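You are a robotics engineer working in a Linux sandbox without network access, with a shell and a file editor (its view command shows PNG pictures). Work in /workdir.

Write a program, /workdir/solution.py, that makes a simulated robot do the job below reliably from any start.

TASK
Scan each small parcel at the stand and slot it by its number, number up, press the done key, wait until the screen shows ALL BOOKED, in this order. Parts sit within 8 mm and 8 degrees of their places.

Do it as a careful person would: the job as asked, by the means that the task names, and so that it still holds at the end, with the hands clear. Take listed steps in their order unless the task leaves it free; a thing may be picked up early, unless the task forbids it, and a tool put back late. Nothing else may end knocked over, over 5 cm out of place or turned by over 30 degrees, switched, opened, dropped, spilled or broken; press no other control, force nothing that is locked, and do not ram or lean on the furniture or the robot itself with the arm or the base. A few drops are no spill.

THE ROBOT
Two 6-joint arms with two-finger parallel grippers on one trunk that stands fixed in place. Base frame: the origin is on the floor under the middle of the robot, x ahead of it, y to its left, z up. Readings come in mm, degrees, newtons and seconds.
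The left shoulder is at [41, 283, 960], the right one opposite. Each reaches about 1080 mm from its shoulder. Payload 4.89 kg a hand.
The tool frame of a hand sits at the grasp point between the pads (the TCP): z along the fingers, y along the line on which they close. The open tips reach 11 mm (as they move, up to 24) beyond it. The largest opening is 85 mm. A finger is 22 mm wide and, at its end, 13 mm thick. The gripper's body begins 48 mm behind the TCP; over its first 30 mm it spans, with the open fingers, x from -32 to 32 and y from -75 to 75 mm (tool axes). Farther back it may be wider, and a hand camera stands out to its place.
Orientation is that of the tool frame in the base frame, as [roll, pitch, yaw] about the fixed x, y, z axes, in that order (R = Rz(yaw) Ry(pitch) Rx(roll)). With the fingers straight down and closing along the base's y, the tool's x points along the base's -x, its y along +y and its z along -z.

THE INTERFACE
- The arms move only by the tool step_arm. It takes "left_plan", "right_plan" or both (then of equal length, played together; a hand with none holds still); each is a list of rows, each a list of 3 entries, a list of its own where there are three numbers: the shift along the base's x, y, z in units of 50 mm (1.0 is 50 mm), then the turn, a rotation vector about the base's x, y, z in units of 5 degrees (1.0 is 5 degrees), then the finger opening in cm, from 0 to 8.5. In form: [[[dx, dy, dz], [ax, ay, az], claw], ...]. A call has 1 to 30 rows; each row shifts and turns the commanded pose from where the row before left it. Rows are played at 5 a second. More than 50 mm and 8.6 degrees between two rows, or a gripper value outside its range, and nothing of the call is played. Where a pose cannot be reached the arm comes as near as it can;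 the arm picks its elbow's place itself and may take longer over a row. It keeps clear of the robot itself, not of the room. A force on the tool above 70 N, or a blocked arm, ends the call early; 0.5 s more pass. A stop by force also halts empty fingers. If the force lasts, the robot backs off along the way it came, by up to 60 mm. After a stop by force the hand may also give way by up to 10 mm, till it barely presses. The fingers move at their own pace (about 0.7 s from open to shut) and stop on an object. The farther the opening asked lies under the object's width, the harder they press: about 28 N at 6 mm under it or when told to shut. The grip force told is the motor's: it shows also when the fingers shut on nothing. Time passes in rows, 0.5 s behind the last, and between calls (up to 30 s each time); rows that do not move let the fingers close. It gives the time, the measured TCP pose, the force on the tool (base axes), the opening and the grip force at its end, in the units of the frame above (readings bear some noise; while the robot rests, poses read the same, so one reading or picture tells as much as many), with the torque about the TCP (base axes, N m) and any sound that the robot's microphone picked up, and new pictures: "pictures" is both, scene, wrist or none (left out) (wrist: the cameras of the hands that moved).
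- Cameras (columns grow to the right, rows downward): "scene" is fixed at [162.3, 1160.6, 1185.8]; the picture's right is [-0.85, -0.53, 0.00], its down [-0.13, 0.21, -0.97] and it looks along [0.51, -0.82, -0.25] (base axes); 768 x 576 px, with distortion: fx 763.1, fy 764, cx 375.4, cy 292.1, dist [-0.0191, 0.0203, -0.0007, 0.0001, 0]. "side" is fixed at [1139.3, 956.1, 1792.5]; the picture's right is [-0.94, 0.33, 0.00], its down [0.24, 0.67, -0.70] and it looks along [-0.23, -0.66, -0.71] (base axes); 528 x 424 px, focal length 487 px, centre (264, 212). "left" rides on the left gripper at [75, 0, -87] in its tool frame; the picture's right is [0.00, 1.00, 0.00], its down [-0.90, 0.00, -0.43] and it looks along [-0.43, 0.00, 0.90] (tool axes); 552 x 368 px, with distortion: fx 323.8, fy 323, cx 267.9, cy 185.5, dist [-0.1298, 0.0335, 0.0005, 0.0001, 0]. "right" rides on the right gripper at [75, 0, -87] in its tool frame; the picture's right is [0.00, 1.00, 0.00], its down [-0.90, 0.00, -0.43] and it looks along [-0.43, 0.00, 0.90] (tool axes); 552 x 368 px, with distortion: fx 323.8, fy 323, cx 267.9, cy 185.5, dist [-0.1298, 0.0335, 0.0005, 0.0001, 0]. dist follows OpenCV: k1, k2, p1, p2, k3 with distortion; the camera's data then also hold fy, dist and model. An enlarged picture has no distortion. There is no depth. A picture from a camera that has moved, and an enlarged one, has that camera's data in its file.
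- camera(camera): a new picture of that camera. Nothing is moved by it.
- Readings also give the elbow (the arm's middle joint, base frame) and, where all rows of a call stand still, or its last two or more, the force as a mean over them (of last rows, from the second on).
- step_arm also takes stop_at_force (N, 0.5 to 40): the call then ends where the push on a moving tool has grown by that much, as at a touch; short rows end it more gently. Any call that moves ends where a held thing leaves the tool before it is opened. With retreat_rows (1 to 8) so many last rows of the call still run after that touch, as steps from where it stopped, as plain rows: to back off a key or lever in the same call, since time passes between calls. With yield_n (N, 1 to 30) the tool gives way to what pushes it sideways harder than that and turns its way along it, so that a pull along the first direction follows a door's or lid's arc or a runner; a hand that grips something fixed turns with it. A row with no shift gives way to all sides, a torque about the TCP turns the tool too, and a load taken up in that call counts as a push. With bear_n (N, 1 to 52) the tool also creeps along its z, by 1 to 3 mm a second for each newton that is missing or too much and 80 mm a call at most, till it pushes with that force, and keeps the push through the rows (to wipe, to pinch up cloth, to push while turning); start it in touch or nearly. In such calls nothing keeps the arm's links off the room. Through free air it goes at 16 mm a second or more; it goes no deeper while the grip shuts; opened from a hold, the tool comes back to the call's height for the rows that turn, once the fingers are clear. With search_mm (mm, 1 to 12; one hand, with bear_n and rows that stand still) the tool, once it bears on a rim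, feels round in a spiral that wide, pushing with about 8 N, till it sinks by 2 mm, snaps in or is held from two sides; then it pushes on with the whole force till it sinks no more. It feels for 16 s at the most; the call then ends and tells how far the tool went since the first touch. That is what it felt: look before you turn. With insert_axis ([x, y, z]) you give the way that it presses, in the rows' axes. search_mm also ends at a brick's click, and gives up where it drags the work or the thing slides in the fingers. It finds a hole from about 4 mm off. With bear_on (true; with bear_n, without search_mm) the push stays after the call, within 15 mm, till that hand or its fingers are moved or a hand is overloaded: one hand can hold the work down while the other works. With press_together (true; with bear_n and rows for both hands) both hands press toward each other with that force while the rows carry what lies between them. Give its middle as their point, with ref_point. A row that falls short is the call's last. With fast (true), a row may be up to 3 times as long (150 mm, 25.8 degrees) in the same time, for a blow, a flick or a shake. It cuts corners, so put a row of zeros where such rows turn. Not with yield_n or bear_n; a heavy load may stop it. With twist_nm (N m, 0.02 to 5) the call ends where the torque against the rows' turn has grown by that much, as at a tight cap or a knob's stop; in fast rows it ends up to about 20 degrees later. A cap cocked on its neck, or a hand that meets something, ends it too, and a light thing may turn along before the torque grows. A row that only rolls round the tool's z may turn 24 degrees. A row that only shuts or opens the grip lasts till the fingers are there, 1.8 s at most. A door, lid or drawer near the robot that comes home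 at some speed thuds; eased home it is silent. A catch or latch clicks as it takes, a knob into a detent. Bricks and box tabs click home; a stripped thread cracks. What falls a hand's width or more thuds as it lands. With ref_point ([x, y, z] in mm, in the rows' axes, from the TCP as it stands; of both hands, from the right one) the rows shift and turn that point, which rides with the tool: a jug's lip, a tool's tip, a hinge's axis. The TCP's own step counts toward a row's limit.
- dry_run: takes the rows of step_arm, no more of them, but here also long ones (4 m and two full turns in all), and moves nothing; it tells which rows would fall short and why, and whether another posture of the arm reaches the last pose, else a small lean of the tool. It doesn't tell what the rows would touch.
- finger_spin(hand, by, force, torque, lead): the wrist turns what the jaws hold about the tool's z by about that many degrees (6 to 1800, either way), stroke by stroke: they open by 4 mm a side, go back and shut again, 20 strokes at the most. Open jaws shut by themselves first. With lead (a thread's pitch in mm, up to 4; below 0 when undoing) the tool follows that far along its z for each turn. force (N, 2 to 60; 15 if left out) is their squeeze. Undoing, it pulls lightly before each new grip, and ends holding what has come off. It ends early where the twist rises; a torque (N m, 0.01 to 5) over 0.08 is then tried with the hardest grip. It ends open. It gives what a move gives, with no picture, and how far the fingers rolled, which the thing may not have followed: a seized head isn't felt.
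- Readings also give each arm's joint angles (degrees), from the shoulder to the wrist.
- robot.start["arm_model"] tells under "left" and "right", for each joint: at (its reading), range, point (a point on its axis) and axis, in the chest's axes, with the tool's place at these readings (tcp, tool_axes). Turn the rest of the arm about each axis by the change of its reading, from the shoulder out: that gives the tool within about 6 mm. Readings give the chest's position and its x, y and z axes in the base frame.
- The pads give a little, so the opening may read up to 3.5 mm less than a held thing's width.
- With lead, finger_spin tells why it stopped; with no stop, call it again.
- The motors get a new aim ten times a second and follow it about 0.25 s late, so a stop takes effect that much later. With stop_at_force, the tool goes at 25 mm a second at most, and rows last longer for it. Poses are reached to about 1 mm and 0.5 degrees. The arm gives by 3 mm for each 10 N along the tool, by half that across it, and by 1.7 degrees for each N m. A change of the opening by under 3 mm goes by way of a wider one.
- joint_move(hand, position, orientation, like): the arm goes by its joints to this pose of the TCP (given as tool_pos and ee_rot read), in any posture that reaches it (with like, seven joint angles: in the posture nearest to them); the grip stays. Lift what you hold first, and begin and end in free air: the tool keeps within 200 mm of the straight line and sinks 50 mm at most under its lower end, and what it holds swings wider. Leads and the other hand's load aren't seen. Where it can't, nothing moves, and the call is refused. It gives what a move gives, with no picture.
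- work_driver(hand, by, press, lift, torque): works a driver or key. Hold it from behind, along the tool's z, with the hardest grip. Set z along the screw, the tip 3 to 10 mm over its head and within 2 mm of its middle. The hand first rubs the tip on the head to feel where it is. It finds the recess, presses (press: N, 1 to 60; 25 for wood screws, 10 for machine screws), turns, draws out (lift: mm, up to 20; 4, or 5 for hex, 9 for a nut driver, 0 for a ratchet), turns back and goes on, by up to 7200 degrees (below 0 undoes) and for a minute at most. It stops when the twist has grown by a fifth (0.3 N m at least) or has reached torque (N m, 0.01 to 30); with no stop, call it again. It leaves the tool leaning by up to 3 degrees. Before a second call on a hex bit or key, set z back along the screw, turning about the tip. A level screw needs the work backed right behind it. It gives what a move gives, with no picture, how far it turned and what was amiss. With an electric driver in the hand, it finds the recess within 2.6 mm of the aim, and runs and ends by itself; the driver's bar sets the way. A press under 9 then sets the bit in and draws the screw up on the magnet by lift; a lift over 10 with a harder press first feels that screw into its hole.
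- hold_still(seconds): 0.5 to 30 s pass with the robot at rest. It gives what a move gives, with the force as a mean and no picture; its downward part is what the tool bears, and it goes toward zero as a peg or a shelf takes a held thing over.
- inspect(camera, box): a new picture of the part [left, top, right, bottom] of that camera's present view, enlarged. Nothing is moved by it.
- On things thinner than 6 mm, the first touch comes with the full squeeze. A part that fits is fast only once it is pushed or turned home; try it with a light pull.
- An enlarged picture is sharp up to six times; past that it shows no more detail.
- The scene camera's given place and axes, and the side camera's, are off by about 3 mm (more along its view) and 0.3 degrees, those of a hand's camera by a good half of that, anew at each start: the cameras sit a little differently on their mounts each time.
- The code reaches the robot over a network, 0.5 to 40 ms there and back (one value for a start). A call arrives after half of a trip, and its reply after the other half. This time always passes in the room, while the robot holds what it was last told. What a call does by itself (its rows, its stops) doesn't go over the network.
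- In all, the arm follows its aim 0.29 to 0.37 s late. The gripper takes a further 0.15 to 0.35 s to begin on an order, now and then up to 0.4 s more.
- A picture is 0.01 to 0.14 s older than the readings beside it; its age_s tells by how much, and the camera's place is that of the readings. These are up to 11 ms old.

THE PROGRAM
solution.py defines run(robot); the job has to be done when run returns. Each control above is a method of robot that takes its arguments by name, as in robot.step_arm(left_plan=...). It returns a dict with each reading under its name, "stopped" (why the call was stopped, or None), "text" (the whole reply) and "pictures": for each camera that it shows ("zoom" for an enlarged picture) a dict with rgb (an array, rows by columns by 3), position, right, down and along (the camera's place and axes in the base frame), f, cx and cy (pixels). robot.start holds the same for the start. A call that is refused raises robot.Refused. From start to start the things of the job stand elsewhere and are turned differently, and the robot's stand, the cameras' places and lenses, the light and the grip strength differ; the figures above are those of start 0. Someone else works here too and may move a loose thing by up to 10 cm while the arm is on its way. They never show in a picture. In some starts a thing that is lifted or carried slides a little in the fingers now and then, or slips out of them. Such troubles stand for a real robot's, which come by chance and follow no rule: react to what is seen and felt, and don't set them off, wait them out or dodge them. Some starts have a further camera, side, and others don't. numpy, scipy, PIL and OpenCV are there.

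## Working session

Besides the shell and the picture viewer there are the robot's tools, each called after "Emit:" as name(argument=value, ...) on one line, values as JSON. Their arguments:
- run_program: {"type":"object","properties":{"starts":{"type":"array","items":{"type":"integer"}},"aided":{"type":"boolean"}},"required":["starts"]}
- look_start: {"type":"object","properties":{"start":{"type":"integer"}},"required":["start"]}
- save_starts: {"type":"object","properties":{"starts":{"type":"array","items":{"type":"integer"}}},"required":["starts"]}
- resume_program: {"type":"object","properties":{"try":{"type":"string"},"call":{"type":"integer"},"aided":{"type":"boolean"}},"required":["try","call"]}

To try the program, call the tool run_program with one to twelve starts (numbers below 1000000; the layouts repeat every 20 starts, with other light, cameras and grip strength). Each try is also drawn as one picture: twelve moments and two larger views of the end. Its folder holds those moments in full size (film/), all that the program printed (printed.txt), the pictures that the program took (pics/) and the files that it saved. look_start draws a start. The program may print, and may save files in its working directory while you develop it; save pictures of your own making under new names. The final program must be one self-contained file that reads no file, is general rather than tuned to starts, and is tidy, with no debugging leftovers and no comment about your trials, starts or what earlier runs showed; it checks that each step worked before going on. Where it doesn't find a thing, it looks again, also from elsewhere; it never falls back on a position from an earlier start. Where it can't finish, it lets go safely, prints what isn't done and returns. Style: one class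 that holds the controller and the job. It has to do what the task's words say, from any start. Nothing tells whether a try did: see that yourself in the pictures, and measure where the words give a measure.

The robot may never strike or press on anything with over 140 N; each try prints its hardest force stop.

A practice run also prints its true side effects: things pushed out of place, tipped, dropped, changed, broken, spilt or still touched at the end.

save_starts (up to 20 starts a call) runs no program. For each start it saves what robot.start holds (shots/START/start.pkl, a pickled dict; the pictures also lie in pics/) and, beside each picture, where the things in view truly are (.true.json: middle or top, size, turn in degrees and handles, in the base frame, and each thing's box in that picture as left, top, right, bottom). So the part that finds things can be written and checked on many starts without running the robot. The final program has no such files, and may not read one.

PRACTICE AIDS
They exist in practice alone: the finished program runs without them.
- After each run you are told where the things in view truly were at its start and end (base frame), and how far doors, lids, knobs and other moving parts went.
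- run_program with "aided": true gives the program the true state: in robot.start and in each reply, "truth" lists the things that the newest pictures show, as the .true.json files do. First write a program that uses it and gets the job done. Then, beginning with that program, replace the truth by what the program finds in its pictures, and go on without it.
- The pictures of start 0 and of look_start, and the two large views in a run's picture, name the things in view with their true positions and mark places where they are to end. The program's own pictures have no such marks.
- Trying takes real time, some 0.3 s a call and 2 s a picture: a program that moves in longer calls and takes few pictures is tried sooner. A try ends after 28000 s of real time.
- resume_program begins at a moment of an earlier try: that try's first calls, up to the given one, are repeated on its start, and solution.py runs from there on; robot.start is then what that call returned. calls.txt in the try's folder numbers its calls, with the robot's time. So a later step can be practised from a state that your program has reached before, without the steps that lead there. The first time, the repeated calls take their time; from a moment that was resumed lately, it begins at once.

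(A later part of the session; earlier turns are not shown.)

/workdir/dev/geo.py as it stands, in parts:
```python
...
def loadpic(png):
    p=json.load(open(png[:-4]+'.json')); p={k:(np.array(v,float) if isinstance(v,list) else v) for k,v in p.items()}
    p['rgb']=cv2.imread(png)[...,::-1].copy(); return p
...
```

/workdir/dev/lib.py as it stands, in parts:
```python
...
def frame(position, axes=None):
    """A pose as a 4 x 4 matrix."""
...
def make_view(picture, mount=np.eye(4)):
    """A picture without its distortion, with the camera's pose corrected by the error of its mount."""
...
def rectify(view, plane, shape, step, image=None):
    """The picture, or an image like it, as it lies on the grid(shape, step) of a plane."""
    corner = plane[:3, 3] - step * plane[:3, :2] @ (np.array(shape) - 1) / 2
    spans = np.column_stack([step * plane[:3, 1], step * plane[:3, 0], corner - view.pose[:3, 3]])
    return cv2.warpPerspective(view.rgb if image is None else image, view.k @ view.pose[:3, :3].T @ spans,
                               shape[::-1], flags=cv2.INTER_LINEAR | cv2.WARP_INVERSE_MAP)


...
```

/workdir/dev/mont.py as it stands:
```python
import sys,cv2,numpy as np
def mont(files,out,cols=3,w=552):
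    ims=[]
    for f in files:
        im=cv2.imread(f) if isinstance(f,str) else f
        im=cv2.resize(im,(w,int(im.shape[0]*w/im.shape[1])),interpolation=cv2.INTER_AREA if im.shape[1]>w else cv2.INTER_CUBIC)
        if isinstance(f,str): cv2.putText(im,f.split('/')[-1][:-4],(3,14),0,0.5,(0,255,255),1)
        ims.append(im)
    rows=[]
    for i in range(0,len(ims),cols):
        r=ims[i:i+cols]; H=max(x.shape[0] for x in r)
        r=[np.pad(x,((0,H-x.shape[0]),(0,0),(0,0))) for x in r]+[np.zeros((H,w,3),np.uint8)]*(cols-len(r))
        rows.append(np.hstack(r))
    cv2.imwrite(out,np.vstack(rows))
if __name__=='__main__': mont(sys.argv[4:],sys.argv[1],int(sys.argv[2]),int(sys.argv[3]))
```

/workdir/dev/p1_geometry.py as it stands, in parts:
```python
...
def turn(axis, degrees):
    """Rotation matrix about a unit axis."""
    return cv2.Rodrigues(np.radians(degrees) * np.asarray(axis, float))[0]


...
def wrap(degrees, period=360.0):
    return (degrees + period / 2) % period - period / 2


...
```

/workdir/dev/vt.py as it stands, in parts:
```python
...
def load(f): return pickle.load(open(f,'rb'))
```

```bash
cd /workdir; mkdir -p pics; python3 dev/mont.py pics/z1.png 5 300 runs/008_start0/pics/*_zoom.png; cat runs/008_start0/pics/073_zoom.json; python3 -c "
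import cv2;print(cv2.imread('runs/008_start0/pics/073_zoom.png').shape)"; cat runs/008_start0/log.txt | cut -c1-220 | head -80; wc dev/ink.py
```

```text
{"position": [654.2, -457.7, 1067.7], "right": [-0.541, 0.8411, -0.0027], "down": [0.1694, 0.1121, 0.9792], "along": [0.8239, 0.5292, -0.2031], "f": 1264.3, "cx": 313.4, "cy": 259.6, "age_s": 0.041}(372, 552, 3)
[70s c44] tray [638.7 467.7 773.5] 0.01 scanner [928.6  60.1 928.3] 3 screen [1095.3 -171.7  898.6] 0 key [721.8  60.  766.5] mounts [ 0.2 -1.1  0.5] [ 1.5 -0.1  0. ]
[70s c44] missing [] [(1, array([-1.2, -2.4,  2.3])), (2, array([ 0.3,  0. , -1. ])), (3, array([-1.7, -1.1,  3.5])), (4, array([-0.5, -1.3,  0.8])), (5, array([-0.5, -1.5,  0.7])), (6, array([-2.1, -2.5,  2.5])), (7, ar
[70s c44] HANDLE 2 left slot cost 0.0 room 10.5 open 66 tilt 0 [  0.  -0. -14.] [681.3 -53.  811. ]
[111s c72]   slotted [-0.5  0.4 85.4] -0.4 ([715.0, 398.0, 789.0], 0.0, 0)
[111s c72] HANDLE 10 left slot cost 1.2 room 6.9 open 60 tilt 10 [  0.   0. -14.] [ 733.  -199.8  805.3]
[127s c82]   hold True [ 3.6  0.3 12.2] change [ 0.3  1.8 -0.5] [ 0.2 -0.1  0.1]
[145s c97]   slotted [-0.4  0.2 79.4] -0.2 ([871.0, 188.0, 786.0], 180.0, 0)
[145s c97] HANDLE 7 left slot cost 2.0 room 5.7 open 60 tilt 0 [-0.  0. -2.] [828.7  -8.5 808. ]
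[160s c106]   hold True [-0.  -1.3  3. ] change [-0.4 -3.7  0.1] [1.1 0.1 0. ]
[178s c122]   slotted [ 0.6  0.5 70.8] -0.1 ([872.0, 398.0, 782.0], 0.0, 0)
[178s c122] HANDLE 5 right relay cost 0.0 room 10.5 open 66 tilt 0 [  0.   0. -14.] [ 695.7 -275.3  798.2]
[199s c133]   hold True [-1.  -1.  16.2] change [-0.9 -1.6  2. ] [-0.1 -0.   0. ]
[212s c145] HANDLE 5 left slot cost 0.0 room 10.5 open 66 tilt 0 [  0.   0. -14.] [ 699.7 -165.   799.9]
[250s c171]   slotted [ 0.8 -1.1 72.6] 0.1 ([716.0, 187.0, 783.0], -180.0, 0)
[250s c171] HANDLE 3 right relay cost 0.0 room 10.5 open 66 tilt 0 [  0.   0. -14.] [ 699.7 -387.9  815.1]
[273s c184]   hold True [-0.7 -0.9 12.1] change [ 0.2 -1.9 -0.5] [-0.1  0.1  0.3]
[287s c196] HANDLE 3 left slot cost 0.0 room 6.3 open 66 tilt 0 [  0.   0. -14.] [ 698.3 -164.6  814.7]
[326s c224]   slotted [ 0.7  1.2 87.6] -0.0 ([716.0, 329.0, 790.0], 0.0, 0)
[326s c224] HANDLE 6 right relay cost 0.0 room 5.5 open 56 tilt 0 [  0.  -0. -14.] [ 878.  -195.4  815.1]
[359s c247] HANDLE 6 left slot cost 0.0 room 9.4 open 66 tilt 0 [  0.   0. -14.] [ 700.1 -167.2  817.3]
[379s c260]   hold True [-0.9  0.1 11.2] change [ 0.9  0.1 -1.7] [-0. -0.  0.]
[397s c274]   slotted [-0.6  0.2 89.5] -0.4 ([871.0, 468.0, 791.0], 180.0, 0)
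[397s c274] HANDLE 4 right relay cost 0.0 room 9.9 open 66 tilt 0 [  0.   0. -14.] [ 893.4 -335.3  809.9]
[426s c294] HANDLE 4 left slot cost 0.7 room 6.1 open 66 tilt 0 [ -0.   0. -10.] [ 699.2 -165.1  814. ]
[464s c321]   slotted [-0.5  1.1 82.3] -0.0 ([715.0, 259.0, 788.0], 0.0, 0)
[464s c321] HANDLE 8 right relay cost 0.0 room 10.5 open 66 tilt 0 [  0.   0. -14.] [ 859.5 -415.5  805. ]
[498s c345] HANDLE 8 left slot cost 0.0 room 6.8 open 66 tilt 0 [  0.   0. -14.] [ 699.6 -166.1  805.2]
[538s c372]   slotted [-0.7  0.4 77.5] -0.2 ([871.0, 328.0, 785.0], 180.0, 0)
[538s c372] HANDLE 1 right relay cost 0.7 room 5.4 open 66 tilt 0 [ -0.   0. -10.] [ 887.2 -126.1  805.2]
[569s c394] HANDLE 1 left slot cost 1.3 room 5.7 open 66 tilt 0 [ 0.  0. -6.] [750.1 -90.6 811.3]
[588s c405]   hold True [0.3 0.5 4.3] change [ 0.8  1.1 -1.6] [-0.  -0.   0.1]
[609s c422]   slotted [ 0.1 -1.9 75.6] 0.2 ([715.0, 466.0, 784.0], -180.0, 0)
[609s c422] HANDLE 9 right relay cost 4.7 room 4.0 open 53 tilt 28 [-12.   0. -14.] [933.3 -24.9 807.5]
[621s c430]   touch [-0.1 -0.4 19. ]
[623s c431] TROUBLE a finger met something on its way down to parcel 9 ([914.0, -64.0, 781.0], 24.0, 0) [934.8 -25.4 919.8]
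[623s c431] HANDLE 9 right relay cost 5.1 room 9.6 open 66 tilt 20 [-24.   0. -14.] [922.2 -29.8 807.9]
[653s c457] HANDLE 9 left slot cost 0.0 room 5.5 open 66 tilt 0 [  0.   0. -14.] [748.2 -91.1 808.8]
[672s c468]   hold True [ 0.3  0.3 12.7] change [ 0.8 -0.2 -1.4] [-0.2  0.1 -0.1]
[689s c482]   slotted [ 1.1 -1.  81.1] -0.1 ([873.0, 257.0, 787.0], 0.0, 0)
c495 step_arm ['heard: click']
[702s c495]   touch [ 0.1  1.7 11.2]
[704s c520] END real 980 s unfinished []
  62  807 5426 dev/ink.py
```

View /workdir/pics/z1.png

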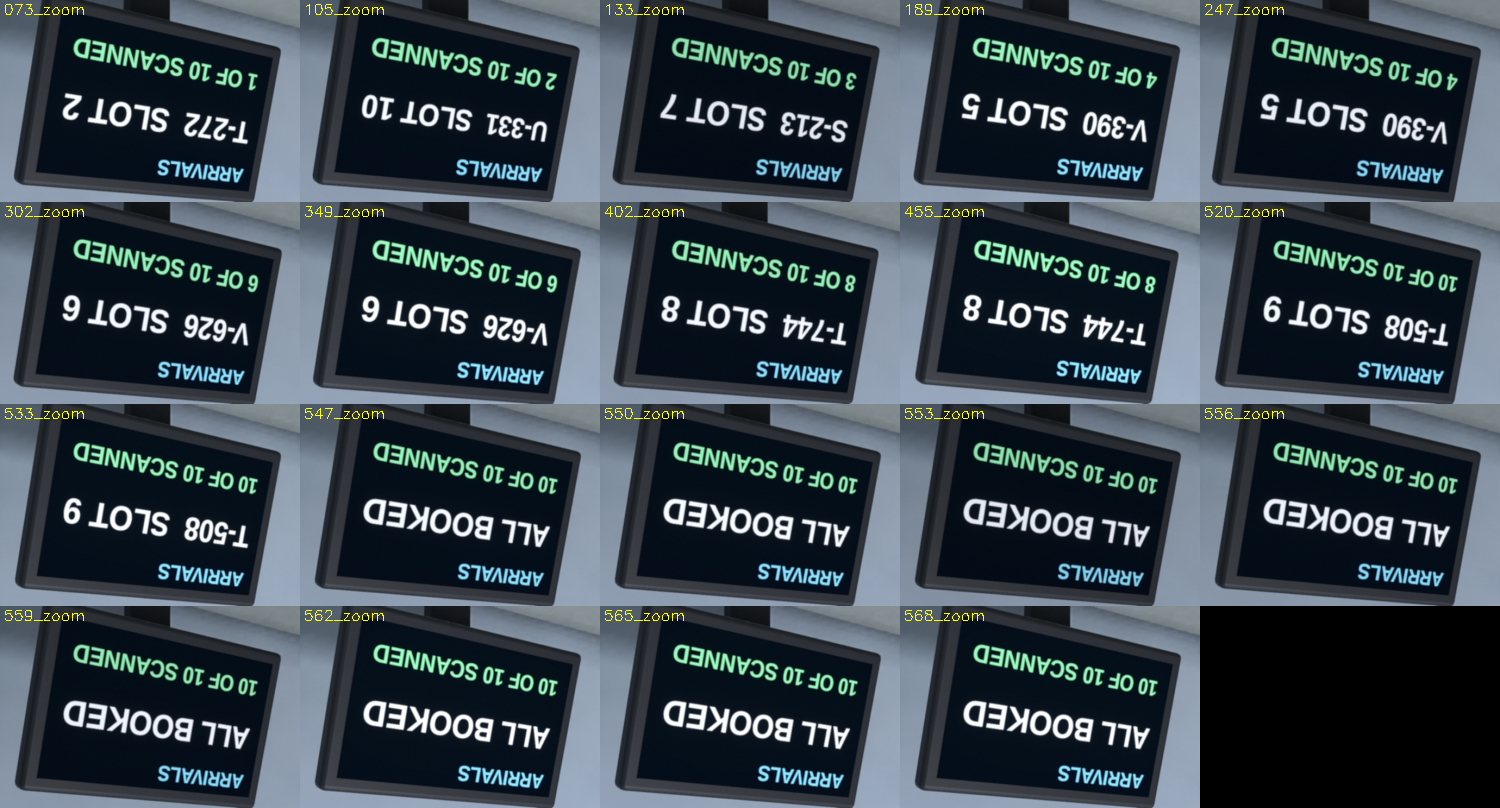

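```bash
cd /workdir; python3 - <<'E'
import pickle,glob,numpy as np
np.set_printoptions(precision=1,suppress=True,linewidth=200)
calls=open('runs/008_start0/calls.txt').read().split('\n')
for i,l in enumerate(calls):
    if 'inspect' in l: 
        n=int(l.split()[0].strip(':.')); d=pickle.load(open(f'runs/008_start0/c{n:03d}.pkl','rb'))
        print(l[:80], d['st']['left_tool_pos'], d['st']['left_ee_rot'], d['st']['left_joint angles'][-1])
print('\n'.join(c[:170] for c in calls[200:216]))
E
```

```text
59 95.5 s inspect [740.3, 50.4, 933.2] [179.8, 0.5, -86.8] 111.9
86 131.4 s inspect [737.1, 52.0, 932.3] [-179.7, 10.1, 92.8] -71.5
110 163.2 s inspect [734.9, 50.2, 934.5] [-177.9, 0.4, -87.3] 111.7
160 236.7 s inspect [735.7, 47.8, 927.5] [-179.8, 0.3, 92.9] -68.3
213 312.8 s inspect [741.3, 50.0, 934.3] [179.7, 0.1, -87.5] 111.0
264 383.7 s inspect [737.8, 48.4, 940.4] [-179.8, 0.0, 93.2] -68.1
308 448.8 s inspect [741.7, 47.9, 937.5] [-179.7, -0.4, -87.0] 111.6
359 521.6 s inspect [737.9, 51.1, 925.9] [179.8, 0.4, 92.6] -69.0
409 592.2 s inspect [741.1, 50.5, 935.3] [179.7, -0.2, 93.1] -68.3
472 676.2 s inspect [737.7, 51.8, 930.8] [179.8, 0.3, -87.0] 111.6
484 689.5 s inspect [873.1, 258.4, 916.4] [179.7, 0.5, -179.9] 2.2
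498 704.2 s inspect [720.5, 60.6, 942.9] [-179.8, 0.1, -179.9] 18.4
501 705.8 s inspect [720.5, 60.6, 942.9] [-179.8, 0.1, -179.9] 18.4
504 707.4 s inspect [720.5, 60.6, 942.9] [-179.8, 0.1, -179.9] 18.4
507 708.9 s inspect [720.5, 60.6, 942.9] [-179.8, 0.1, -179.9] 18.4
510 710.5 s inspect [720.5, 60.6, 942.9] [-179.8, 0.1, -179.9] 18.4
513 712.1 s inspect [720.5, 60.6, 942.9] [-179.8, 0.1, -179.9] 18.4
516 713.7 s inspect [720.5, 60.6, 942.9] [-179.8, 0.1, -179.9] 18.4
519 715.3 s inspect [720.5, 60.6, 942.9] [-179.8, 0.1, -179.9] 18.4
201 297.5 s step_arm
202 298.5 s step_arm
203 299.6 s step_arm
204 300.6 s step_arm
205 302.6 s step_arm
206 304.1 s step_arm
207 306.4 s step_arm
208 308.2 s step_arm
209 308.2 s camera
210 311.5 s step_arm
211 312.8 s step_arm
212 312.8 s camera
213 312.8 s inspect
214 316.1 s step_arm
215 316.1 s camera
216 317.8 s step_arm
```

```bash
cd /workdir; python3 - <<'E'
import pickle,glob,numpy as np
d=pickle.load(open('runs/008_start0/c212.pkl','rb'))
for t in d['truth']: print(t)
E
ls runs/008_start0/pics | grep -v json | tr '\n' ' '; ls runs/008_start0/film
```

```text
{'name': 'small parcel', 'centre': [872.0, 398.0, 782.0], 'size': [114.0, 42.0, 72.0], 'yaw': 0.0, 'tilt': 0, 'foot_top_z': [746.0, 818.0]}
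{'name': 'small parcel', 'centre': [715.0, 398.0, 789.0], 'size': [118.0, 44.0, 86.0], 'yaw': 0.0, 'tilt': 0, 'foot_top_z': [746.0, 832.0]}
{'name': 'small parcel', 'centre': [871.0, 188.0, 786.0], 'size': [121.0, 45.0, 80.0], 'yaw': 180.0, 'tilt': 0, 'foot_top_z': [746.0, 826.0]}
{'name': 'small parcel', 'centre': [716.0, 187.0, 783.0], 'size': [125.0, 46.0, 74.0], 'yaw': -180.0, 'tilt': 0, 'foot_top_z': [746.0, 820.0]}
{'name': 'small parcel', 'centre': [741.0, 50.0, 904.0], 'size': [116.0, 42.0, 88.0], 'yaw': 93.0, 'tilt': 0, 'foot_top_z': [860.0, 948.0]}
{'name': 'small parcel', 'centre': [943.0, -19.0, 781.0], 'size': [120.0, 44.0, 82.0], 'yaw': 24.0, 'tilt': 0, 'foot_top_z': [740.0, 822.0]}
{'name': 'small parcel', 'centre': [887.0, -126.0, 778.0], 'size': [124.0, 45.0, 76.0], 'yaw': 174.0, 'tilt': 0, 'foot_top_z': [740.0, 816.0]}
{'name': 'small parcel', 'centre': [878.0, -195.0, 785.0], 'size': [115.0, 46.0, 90.0], 'yaw': 180.0, 'tilt': 0, 'foot_top_z': [740.0, 830.0]}
{'name': 'small parcel', 'centre': [893.0, -334.0, 782.0], 'size': [119.0, 42.0, 84.0], 'yaw': 9.0, 'tilt': 0, 'foot_top_z': [740.0, 824.0]}
{'name': 'small parcel', 'centre': [859.0, -415.0, 779.0], 'size': [122.0, 44.0, 78.0], 'yaw': 173.0, 'tilt': 0, 'foot_top_z': [740.0, 818.0]}
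{'name': 'done key', 'centre': [723.0, 60.0, 764.0], 'moves': 'slides', 'axis': [0.0, 0.0, -1.0], 'now': -0.0, 'shut_open': [0.0, 3.0]}
{'name': 'arrivals screen', 'centre': [1125.0, -170.0, 870.0], 'size': [222.0, 90.0, 260.0], 'yaw': -90.0, 'tilt': 0, 'foot_top_z': [740.0, 1000.0]}
000_left.png 000_right.png 000_scene.png 000_side.png 003_left.png 006_left.png 008_left.png 011_left.png 013_left.png 016_left.png 018_left.png 021_left.png 023_left.png 025_left.png 029_right.png 032_right.png 034_right.png 037_right.png 039_right.png 042_right.png 044_right.png 047_right.png 049_right.png 051_right.png 054_right.png 058_left.png 068_left.png 072_right.png 073_zoom.png 075_left.png 078_left.png 088_left.png 091_left.png 100_left.png 104_right.png 105_zoom.png 107_left.png 109_left.png 118_left.png 120_left.png 128_left.png 132_right.png 133_zoom.png 135_left.png 137_left.png 146_left.png 150_right.png 159_right.png 161_right.png 163_right.png 172_right.png 176_left.png 185_left.png 188_right.png 189_zoom.png 191_left.png 193_left.png 201_left.png 205_right.png 216_right.png 218_right.png 220_right.png 228_right.png 232_left.png 243_left.png 246_right.png 247_zoom.png 249_left.png 251_left.png 259_left.png 262_right.png 271_right.png 273_right.png 275_right.png 283_right.png 287_left.png 297_left.png 301_right.png 302_zoom.png 304_left.png 306_left.png 312_left.png 316_right.png 323_right.png 325_right.png 327_right.png 334_right.png 337_left.png 344_left.png 348_right.png 349_zoom.png 351_left.png 353_left.png 362_left.png 365_right.png 375_right.png 377_right.png 379_right.png 388_right.png 391_left.png 398_left.png 401_right.png 402_zoom.png 405_left.png 407_left.png 416_left.png 419_right.png 427_right.png 429_right.png 431_right.png 439_right.png 442_left.png 451_left.png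 454_right.png 455_zoom.png 457_left.png 459_left.png 468_left.png 471_right.png 480_right.png 482_right.png 492_right.png 494_right.png 496_right.png 505_right.png 508_left.png 516_left.png 519_right.png 520_zoom.png 522_left.png 524_left.png 531_left.png 532_right.png 533_zoom.png 535_left.png 537_left.png 546_right.png 547_zoom.png 549_right.png 550_zoom.png 552_right.png 553_zoom.png 555_right.png 556_zoom.png 558_right.png 559_zoom.png 561_right.png 562_zoom.png 564_right.png 565_zoom.png 567_right.png 568_zoom.png 00_0s.png
01_22s.png
02_70s.png
03_95s.png
04_121s.png
05_171s.png
06_220s.png
07_306s.png
08_382s.png
09_473s.png
10_650s.png
11_717s.png
```

```bash
cd /workdir; P=runs/008_start0/pics; python3 dev/mont.py pics/z2.png 3 552 $P/072_right.png $P/246_right.png $P/348_right.png $P/454_right.png $P/401_right.png $P/519_right.png
```

```text
(no output)
```

View /workdir/pics/z2.png

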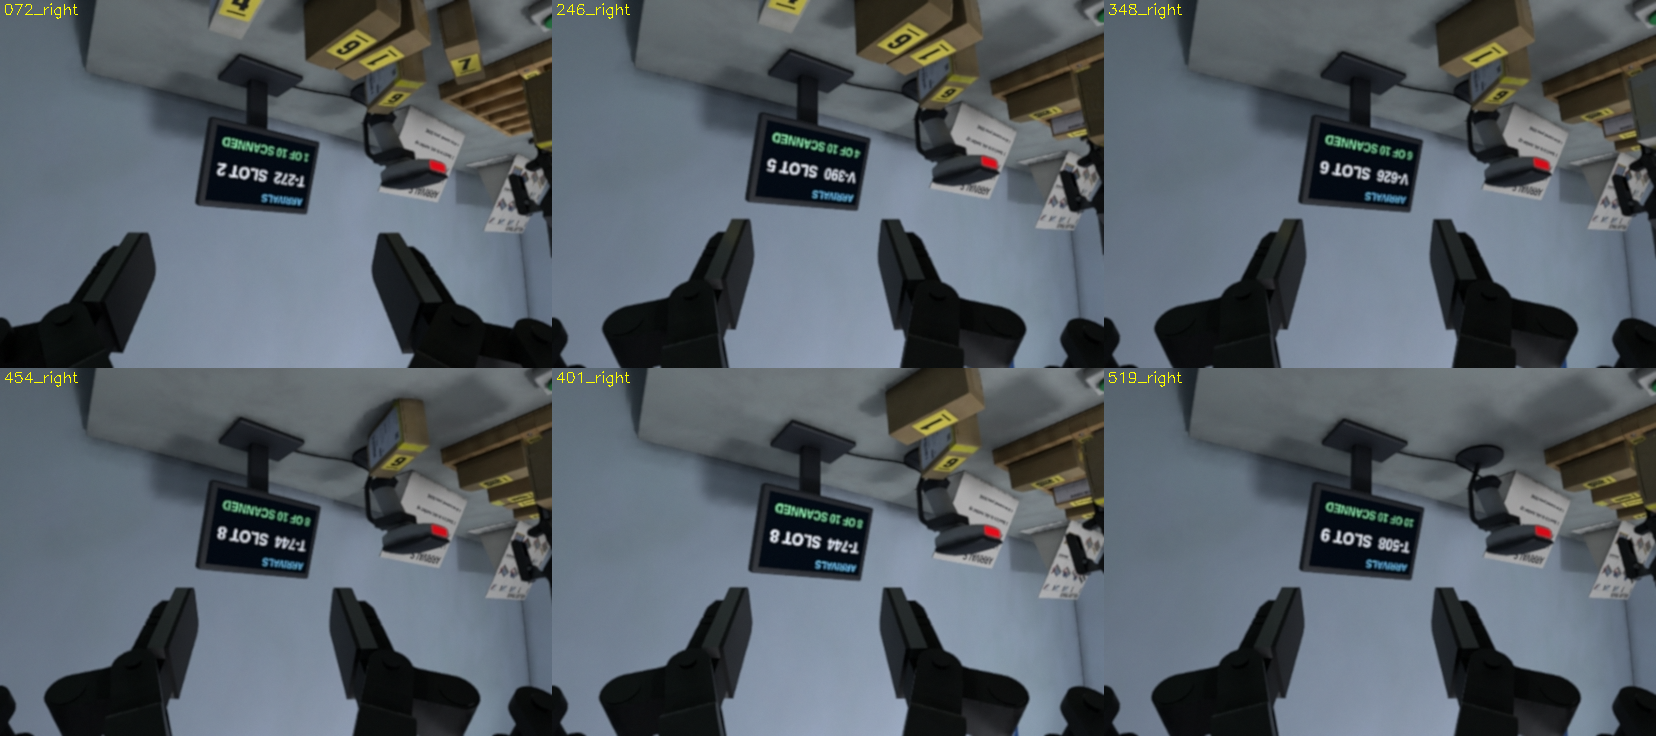

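```bash
cd /workdir; cat dev/mkoutlines.py; head -c 900 dev/ink.py; grep -n TAG_INK -A8 dev/ink.py | head -20; cat > dev/scr.py <<'E'
import sys,glob,pickle; sys.path.insert(0,'/workdir/dev')
import numpy as np,cv2,geo
from lib import *
def zooms(run):
    calls=[l.split() for l in open(run+'/calls.txt').read().split('\n') if 'inspect' in l]
    for c,f in zip(calls,sorted(glob.glob(run+'/pics/*_zoom.png'),key=lambda f:int(f.split('/')[-1].split('_')[0]))):
        d=pickle.load(open(f'{run}/c{int(c[0]):03d}.pkl','rb'))
        yield f,make_view(geo.loadpic(f),d['mounts']['right']),d['screen']
E
python3 - <<'E'
import sys; sys.path.insert(0,'/workdir/dev')
from scr import *
from mont import mont
ims=[]
for f,v,s in zooms('runs/008_start0'):
    plane=s@frame((0,0,35),np.array([[0,0,-1],[0,-1,0],[-1,0,0.]]).T)
    ims.append(rectify(v,plane,(300,520),0.5)[...,::-1].clip(0,255).astype(np.uint8))
mont([ims[i] for i in (0,1,2,3,5,7,9,11,12)],'pics/z3.png',3,520)
E
```

```text
import sys,glob; sys.path.insert(0,'/workdir/dev')
from geo import *
NUM={114:7,118:2,121:10,125:5,116:3,120:9,124:1,115:6,119:4,122:8}
def crop(pic,c,ex,W,H,S=10):
    c=np.array(c,float); ey=np.cross([0,0,1],ex); M=5
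    for it in range(5):
        im=patch(pic,c,ey,ex,W+2*M+4,H+2*M+4,S).astype(np.float32); y=cv2.GaussianBlur(im[...,1]-im[...,2],(0,0),1.5)
        if it==0:
            y=cv2.GaussianBlur(2*im[...,1]-im[...,0]-im[...,2],(0,0),2)
            m=(y>0.55*np.percentile(y,85)).astype(np.uint8)
            cs=max(cv2.findContours(m,0,1)[0],key=cv2.contourArea); (u,v),_,_=cv2.minAreaRect(cs)
            c=c+ey*((u+.5)/S-(W/2+M+2))+ex*((v+.5)/S-(H/2+M+2)); continue
        def edge(y,A,B,sgn):
            out=[]
            for r in range(int((M+2+2)*S),int((M+2+B-2)*S),5):
                c0=int((M+2+(A if sgn>0 else 0))*S); seg=y[r-2:r+3,c0-8:c0+8].mean(0); g=np.maximum(-sgn*np.diff(seg),0)**2
                out.append(((r+.5)/S-(B/2+M+2),(c0-8+1+np.sum(g*np.arange(15))/g.sum())/S-(A/2+M+2)))
            return np.polyfit(*np.array(out).T,1)
        l,r,t,b=edge(y,W,H,-1),edge(y,W,H,1),edge(y.T,H,W,-1),edge(y.T,H,W,1)
        c=c+ey*(l[1]+r[1])/2+ex*(t[1]+b[1])/2
        ex,ey=(ex+ey*(l[0]+r[0])/2)*(b[1]-t[1])/H,(ey+ex*(t[0]+b[0])/2)*(r[1]-l[1])/W
    print(np.round([np.linalg.norm(ex)*H,np.linalg.norm(ey)*W],2),end=' ')
    g=cv2.GaussianBlur(patch(pic,c,ey,ex,W,H,S)[...,1].astype(np.float32),(0,0),1)
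    k=(g<(np.percentile(g,75)+np.percentile(g,3))/2*1.05).astype(np.uint8); k[:6]=0;k[-6:]=0;k[:,:12]=0;k[:,-12:]=0
    return [cv2.approxPolyDP(q,2.2,True).reshape(-1,2) for q in cv2.findContours(k,cv2.RETR_LIST,1)[0] if cv2.contourArea(q)>100]
L={}
for f in sorted(glob.glob('/workdir/runs/006*/snap_lab*.pkl')):
    d=load(f); t=d['truth'][int(f.split('lab')[1][0])]; a=np.radians(t['yaw'])
    L[NUM[t['size'][0]]]=crop(d['pic'],t['centre'][:2]+[t['foot_top_z'][1]],np.array([np.cos(a),np.sin(a),0]),34,50)
for f,i in (('/workdir/runs/007_start0/snap_lab2.pkl',1),('/workdir/runs/007_start0/snap_lab9.pkl',5)):
    d=load(f); t=d['truth'][i]; a=np.radians(t['yaw'])
    L[NUM[t['size'][0]]]=crop(d['pic'],t['centre'][:2]+[t['foot_top_z'][1]],np.array([np.cos(a),np.sin(a),0]),34,50)
T={n:crop(load(f'/workdir/runs/007_start0/snap_tag{n}.pkl')['pic'],[794.5 if n>5 else 638.5,467.5-70*((n-1)%5),772],np.array([-1.,0,0]),34,20) for n in range(1,11)}
import textwrap
out=''
print([ [q.min(0).tolist()+q.max(0).tolist() for q in L[n] if q[:,1].min()>390] for n in L])
for name,D in (('LABEL_INK',L),('TAG_INK',T)):
    out+=name+' = {\n'
    for n in range(1,11):
        s=' / '.join(' '.join(f'{round((x+.5)/2)},{round((y+.5)/2)}' for x,y in q) for q in D[n])
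        lines=textwrap.wrap(s,100,drop_whitespace=False)
        out+=f'    {n}: '+('\n'+' '*(6+len(str(n)))).join(f'"{l}"' for l in lines)+',\n'
    out+='}\n'
open('/workdir/dev/ink.py','w').write(out)
LABEL_INK = {
    1: "34,206 34,216 36,217 134,217 136,216 136,207 134,204 35,205 / 86,22 74,35 57,43 56,64 58,66 61,66 "
       "73,60 76,62 76,180 82,182 107,182 109,179 109,23",
    2: "34,205 34,217 35,218 136,217 136,204 / 65,25 53,34 48,43 44,60 43,85 76,86 77,60 79,55 83,52 90,53 "
       "93,57 94,74 90,88 85,98 57,135 49,150 44,167 44,183 125,183 126,153 85,153 83,152 90,141 114,110 "
       "123,92 128,69 125,46 118,34 104,25 94,22 82,22",
    3: "34,206 34,215 36,217 134,217 136,215 136,206 134,204 35,205 / 79,22 62,26 51,34 45,47 44,68 74,69 "
       "75,67 76,56 80,51 85,50 91,53 93,59 93,68 91,74 87,78 78,80 76,83 76,105 77,107 85,109 90,115 93,125"
       " 92,146 90,151 86,153 80,153 77,151 74,144 74,124 73,122 43,122 43,145 47,162 56,175 68,180 89,182 "
       "103,178 112,172 118,164 122,154 125,139 123,111 119,102 111,94 119,87 122,82 124,70 124,58 121,43 "
       "11239:TAG_INK = {
40-    1: "80,10 60,23 61,34 77,24 79,25 79,76 60,77 60,88 112,88 112,77 94,76 94,11",
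41-    2: "69,13 60,21 58,31 72,32 77,24 85,22 92,26 94,33 89,42 61,70 57,77 56,87 109,88 110,77 109,76 75,75 "
42-       "81,67 102,49 108,38 109,28 106,20 99,13 91,11 78,10",
43-    3: "78,11 65,17 58,26 58,31 72,32 74,26 82,22 88,23 92,27 92,38 86,42 76,43 75,54 91,57 95,63 95,69 "
44-       "89,75 80,76 73,71 71,65 57,66 56,69 60,78 68,85 80,88 91,88 103,83 110,73 110,63 108,57 103,52 95,49"
45-       " 106,40 108,35 108,27 105,20 100,15 90,11",
46-    4: "89,26 90,60 68,61 68,58 / 87,10 55,60 54,72 89,72 90,88 104,88 104,73 115,72 115,62 104,60 104,11",
47-    5: "61,11 58,53 73,54 78,50 87,49 94,55 96,66 90,74 84,76 75,74 71,67 57,68 56,70 59,77 66,84 76,88 "
```

View /workdir/pics/z3.png

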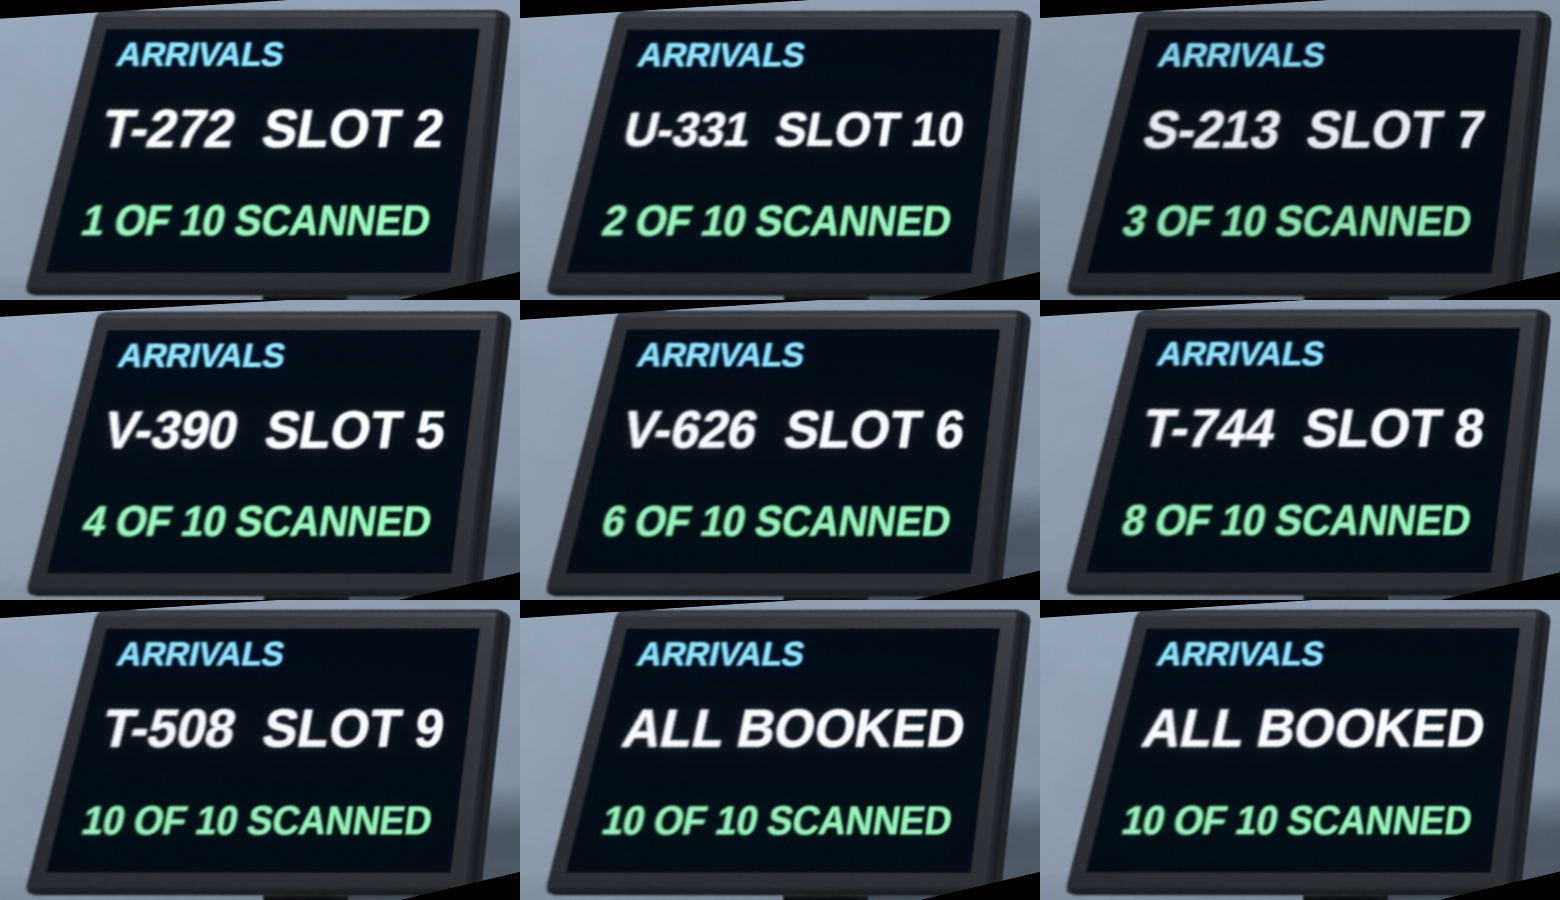

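```bash
cd /workdir; python3 - <<'E'
import sys; sys.path.insert(0,'/workdir/dev')
from scr import *
from mont import mont
ims=[]
Zs=list(zooms('runs/008_start0'))
f,v,s=Zs[12]
for lean in (12,16,20,24):
    plane=s@frame(0,turn(Y,lean))@frame((0,0,35),np.array([[0,0,-1],[0,-1,0],[-1,0,0.]]).T)
    ims.append(rectify(v,plane,(300,520),0.5)[...,::-1].clip(0,255).astype(np.uint8))
mont(ims,'pics/z3.png',2,520)
E
fc-list | head; find / -name "*.ttf" 2>/dev/null | head
```

```text
(no output)
```

View /workdir/pics/z3.png

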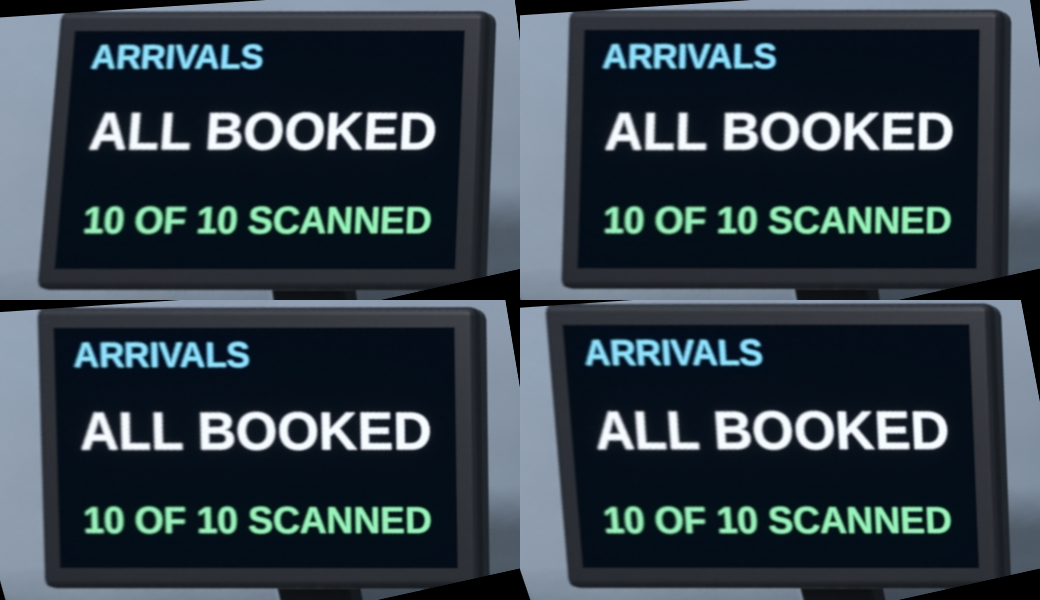

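```bash
cd /workdir; cat > dev/mkwords.py <<'E'
import sys,textwrap; sys.path.insert(0,'/workdir/dev')
from scr import *
Zs=list(zooms('runs/008_start0'))
def words(i):
    f,v,s=Zs[i]
    plane=s@frame(0,turn(Y,18))@frame((0,0,35),np.array([[0,0,-1],[0,-1,0],[-1,0,0.]]).T)
    g=cv2.GaussianBlur(rectify(v,plane,(1100,1850),0.1)[...,1],(0,0),2)
    m=np.uint8(g>0.56*np.percentile(g,97))
    n,lab,st,_=cv2.connectedComponentsWithStats(cv2.morphologyEx(m,cv2.MORPH_CLOSE,np.ones((1,40))))
    st=sorted([s for s in st[1:] if s[3]>100],key=lambda s:(s[1]//300,s[0]))
    print([tuple(s[:4].tolist()) for s in st])
    return [m[y:y+h,x:x+w] for x,y,w,h,_ in st]
a=words(12); b=words(3)
W={'ALL':a[1],'BOOKED':a[2],'SCANNED':a[-1],'SLOT':b[2],'0':b[-3][:,-105:]}
del W['0']
out='WORD_INK = {\n'
for n,m in W.items():
    m=np.pad(m,2); k=30/ (m.shape[0]-4)
    D=[cv2.approxPolyDP(q,0.55/k,True).reshape(-1,2) for q in cv2.findContours(m,cv2.RETR_LIST,1)[0] if cv2.contourArea(q)>100]
    s=' / '.join(' '.join(f'{round((x-1.5)*k)},{round((y-1.5)*k)}' for x,y in q) for q in D)
    lines=textwrap.wrap(s,100,drop_whitespace=False)
    out+=f'    "{n}": '+('\n'+' '*(8+len(n))).join(f'"{l}"' for l in lines)+',\n'
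out+='}\n'
open('/workdir/dev/words.py','w').write(out); print(out)
E
python3 dev/mkwords.py
```

```text
[(22, 14, 864, 127), (45, 363, 503, 188), (639, 360, 1143, 193), (53, 832, 190, 137), (305, 832, 247, 137), (620, 832, 190, 137), (873, 832, 906, 137)]
[(28, 20, 863, 128), (43, 368, 674, 191), (880, 368, 691, 191), (1655, 371, 133, 188), (50, 835, 109, 139), (217, 832, 261, 145), (550, 832, 201, 145), (817, 832, 960, 145)]
WORD_INK = {
    "ALL": "14,9 15,9 17,16 16,17 12,17 11,17 / 58,0 58,1 58,29 59,30 79,29 80,26 79,24 67,24 65,24 64,1 63,0 / "
           "32,0 32,5 32,29 33,30 53,30 54,29 54,26 53,24 40,24 39,24 38,1 37,0 / 10,0 0,27 0,29 2,30 6,29 10,23"
           " 18,23 20,24 22,29 24,30 28,29 28,28 18,1 17,0",
    "BOOKED": "7,18 8,17 16,17 19,19 19,21 18,23 16,24 8,24 7,23 / 159,6 166,6 169,9 170,11 171,16 170,19 168,23 "
              "165,24 159,24 158,23 158,7 / 17,8 17,10 15,11 8,12 7,11 7,7 8,6 14,6 / 74,5 77,6 80,7 82,9 83,12 "
              "83,17 82,20 80,23 77,24 74,24 71,23 69,21 68,18 67,14 68,10 70,7 / 43,5 48,7 50,10 51,13 50,21 47,24"
              " 44,25 39,23 36,20 35,16 36,11 37,8 39,6 / 1,1 0,29 1,29 17,29 23,27 25,24 26,20 24,17 21,14 23,11 "
              "24,8 23,3 20,1 16,1 / 152,1 151,2 152,29 153,29 166,29 172,27 176,22 177,16 177,12 175,6 172,3 167,1"
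              " / 124,1 124,7 124,29 126,29 147,29 148,26 147,24 132,24 130,23 130,19 131,17 144,17 146,16 146,13 "
              "144,12 131,12 130,11 131,6 146,6 147,4 147,1 143,0 / 95,1 94,2 94,29 96,29 100,29 100,20 102,17 "
              "104,17 113,29 120,29 120,27 109,13 109,12 119,2 119,1 113,1 101,12 100,1 / 69,1 64,5 61,10 61,18 "
              "63,23 66,27 71,29 77,30 84,28 87,24 90,19 90,13 88,7 85,3 80,1 74,0 / 38,1 33,3 30,8 29,17 30,22 "
              "33,27 38,29 44,30 50,29 54,25 57,20 58,14 57,8 53,3 49,1 45,0",
    "SCANNED": "69,10 70,10 72,15 71,17 68,17 67,16 / 181,6 185,6 188,7 190,8 191,12 192,17 190,21 188,23 185,24 "
               "181,24 179,23 179,7 / 174,1 173,3 173,28 174,29 184,29 190,28 193,26 197,22 198,17 198,10 196,6 "
               "193,3 187,1 / 146,1 145,3 146,29 147,29 168,29 169,26 167,25 153,24 152,23 152,19 153,17 166,17 "
               "167,15 166,13 165,12 153,12 152,10 152,6 154,6 166,5 168,4 167,2 166,1 147,1 / 117,1 116,3 116,28 "
               "118,29 120,29 122,28 122,14 123,12 125,15 133,28 135,29 140,29 141,16 140,2 137,1 135,2 135,17 "
               "134,18 123,1 122,1 / 87,1 86,3 87,29 90,29 92,28 92,14 93,13 104,29 107,29 110,29 111,27 110,2 107,1"
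               " 105,2 105,16 104,18 94,2 92,1 / 66,1 64,4 57,25 56,29 57,29 61,29 64,24 66,22 73,22 75,23 77,29 "
               "82,29 83,27 74,2 71,1 / 37,1 32,3 28,8 27,12 28,20 29,24 34,28 40,30 46,29 52,26 54,23 53,22 49,20 "
               "44,25 40,25 38,24 36,22 34,19 34,11 36,8 39,5 44,6 49,9 53,8 53,6 50,3 48,1 43,0 / 9,0 4,2 2,4 1,7 "
               "1,11 4,15 6,16 16,19 18,20 18,22 15,25 12,25 8,24 5,21 3,21 0,22 0,24 3,28 7,29 14,30 19,29 22,27 "
               "24,24 24,20 23,17 20,14 9,10 7,8 10,5 13,5 18,8 21,8 23,7 23,5 19,1 14,0",
    "SLOT": "66,5 70,6 72,7 74,9 75,13 75,17 74,21 71,24 67,25 63,23 60,21 59,17 60,10 62,7 / 84,1 83,2 84,6 91,6"
            " 92,7 93,28 94,29 98,29 99,27 99,7 100,6 108,6 108,1 107,1 / 29,1 29,29 30,29 50,29 50,25 49,24 "
            "37,24 35,23 35,2 33,1 / 6,1 4,2 1,6 1,10 2,12 6,16 17,19 18,22 16,24 12,25 8,23 5,21 1,21 0,22 1,25 "
            "4,28 9,30 15,30 21,28 23,26 25,23 25,19 23,16 20,14 9,11 7,8 9,6 14,6 18,8 22,8 24,7 23,5 20,2 17,0 "
            "10,0 / 66,0 59,2 55,6 53,11 53,18 55,24 58,27 62,29 68,30 74,29 79,25 81,21 82,14 81,8 77,3 72,1",
}
```

```bash
cd /workdir; python3 - <<'E'
import pickle,glob,numpy as np
for f in sorted(glob.glob('runs/008_start0/c*.pkl')):
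    n=int(f[-7:-4])
    if 405<n<440:
        d=pickle.load(open(f,'rb'))
        print(n,d['st']['time_s'],[(t['centre'],t['yaw']) for t in d['truth'] or [] if t.get('size',[0])[0]==120],d['st']['right_tool_pos'])
E
sed -n 420,434p runs/008_start0/calls.txt; P=runs/008_start0/pics; python3 dev/mont.py pics/z2.png 2 552 $P/471_right.png $P/480_right.png; ls runs/008_start0 | grep -v pkl
```

```text
408 592.1 [([943.0, -19.0, 781.0], 24.0)] [753.9, -392.3, 1079.3]
409 592.1 [([943.0, -19.0, 781.0], 24.0)] [753.9, -392.3, 1079.3]
411 596.3 [([943.0, -19.0, 781.0], 24.0)] [754.0, -392.4, 1079.1]
413 598.0 [([943.0, -19.0, 781.0], 24.0)] [753.8, -392.5, 1079.1]
422 608.8 [([943.0, -19.0, 781.0], 24.0)] [753.9, -392.5, 1079.1]
425 614.3 [([943.0, -19.0, 781.0], 24.0)] [932.0, -24.9, 922.0]
433 624.0 [([914.0, -64.0, 781.0], 24.0)] [920.3, -30.0, 920.2]
435 625.6 [([914.0, -64.0, 781.0], 24.0)] [914.3, -64.6, 922.1]
420 606.9 s step_arm
421 608.8 s step_arm
422 608.8 s camera
423 611.3 s step_arm
424 614.3 s step_arm
425 614.3 s camera
426 616.3 s step_arm
427 617.3 s step_arm
428 618.4 s step_arm
429 619.4 s step_arm
430 621.1 s step_arm
431 622.6 s step_arm
432 624.0 s step_arm
433 624.0 s camera
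434 625.6 s step_arm
calls.txt
film
film.png
log.txt
pics
printed.txt
solution.py
```

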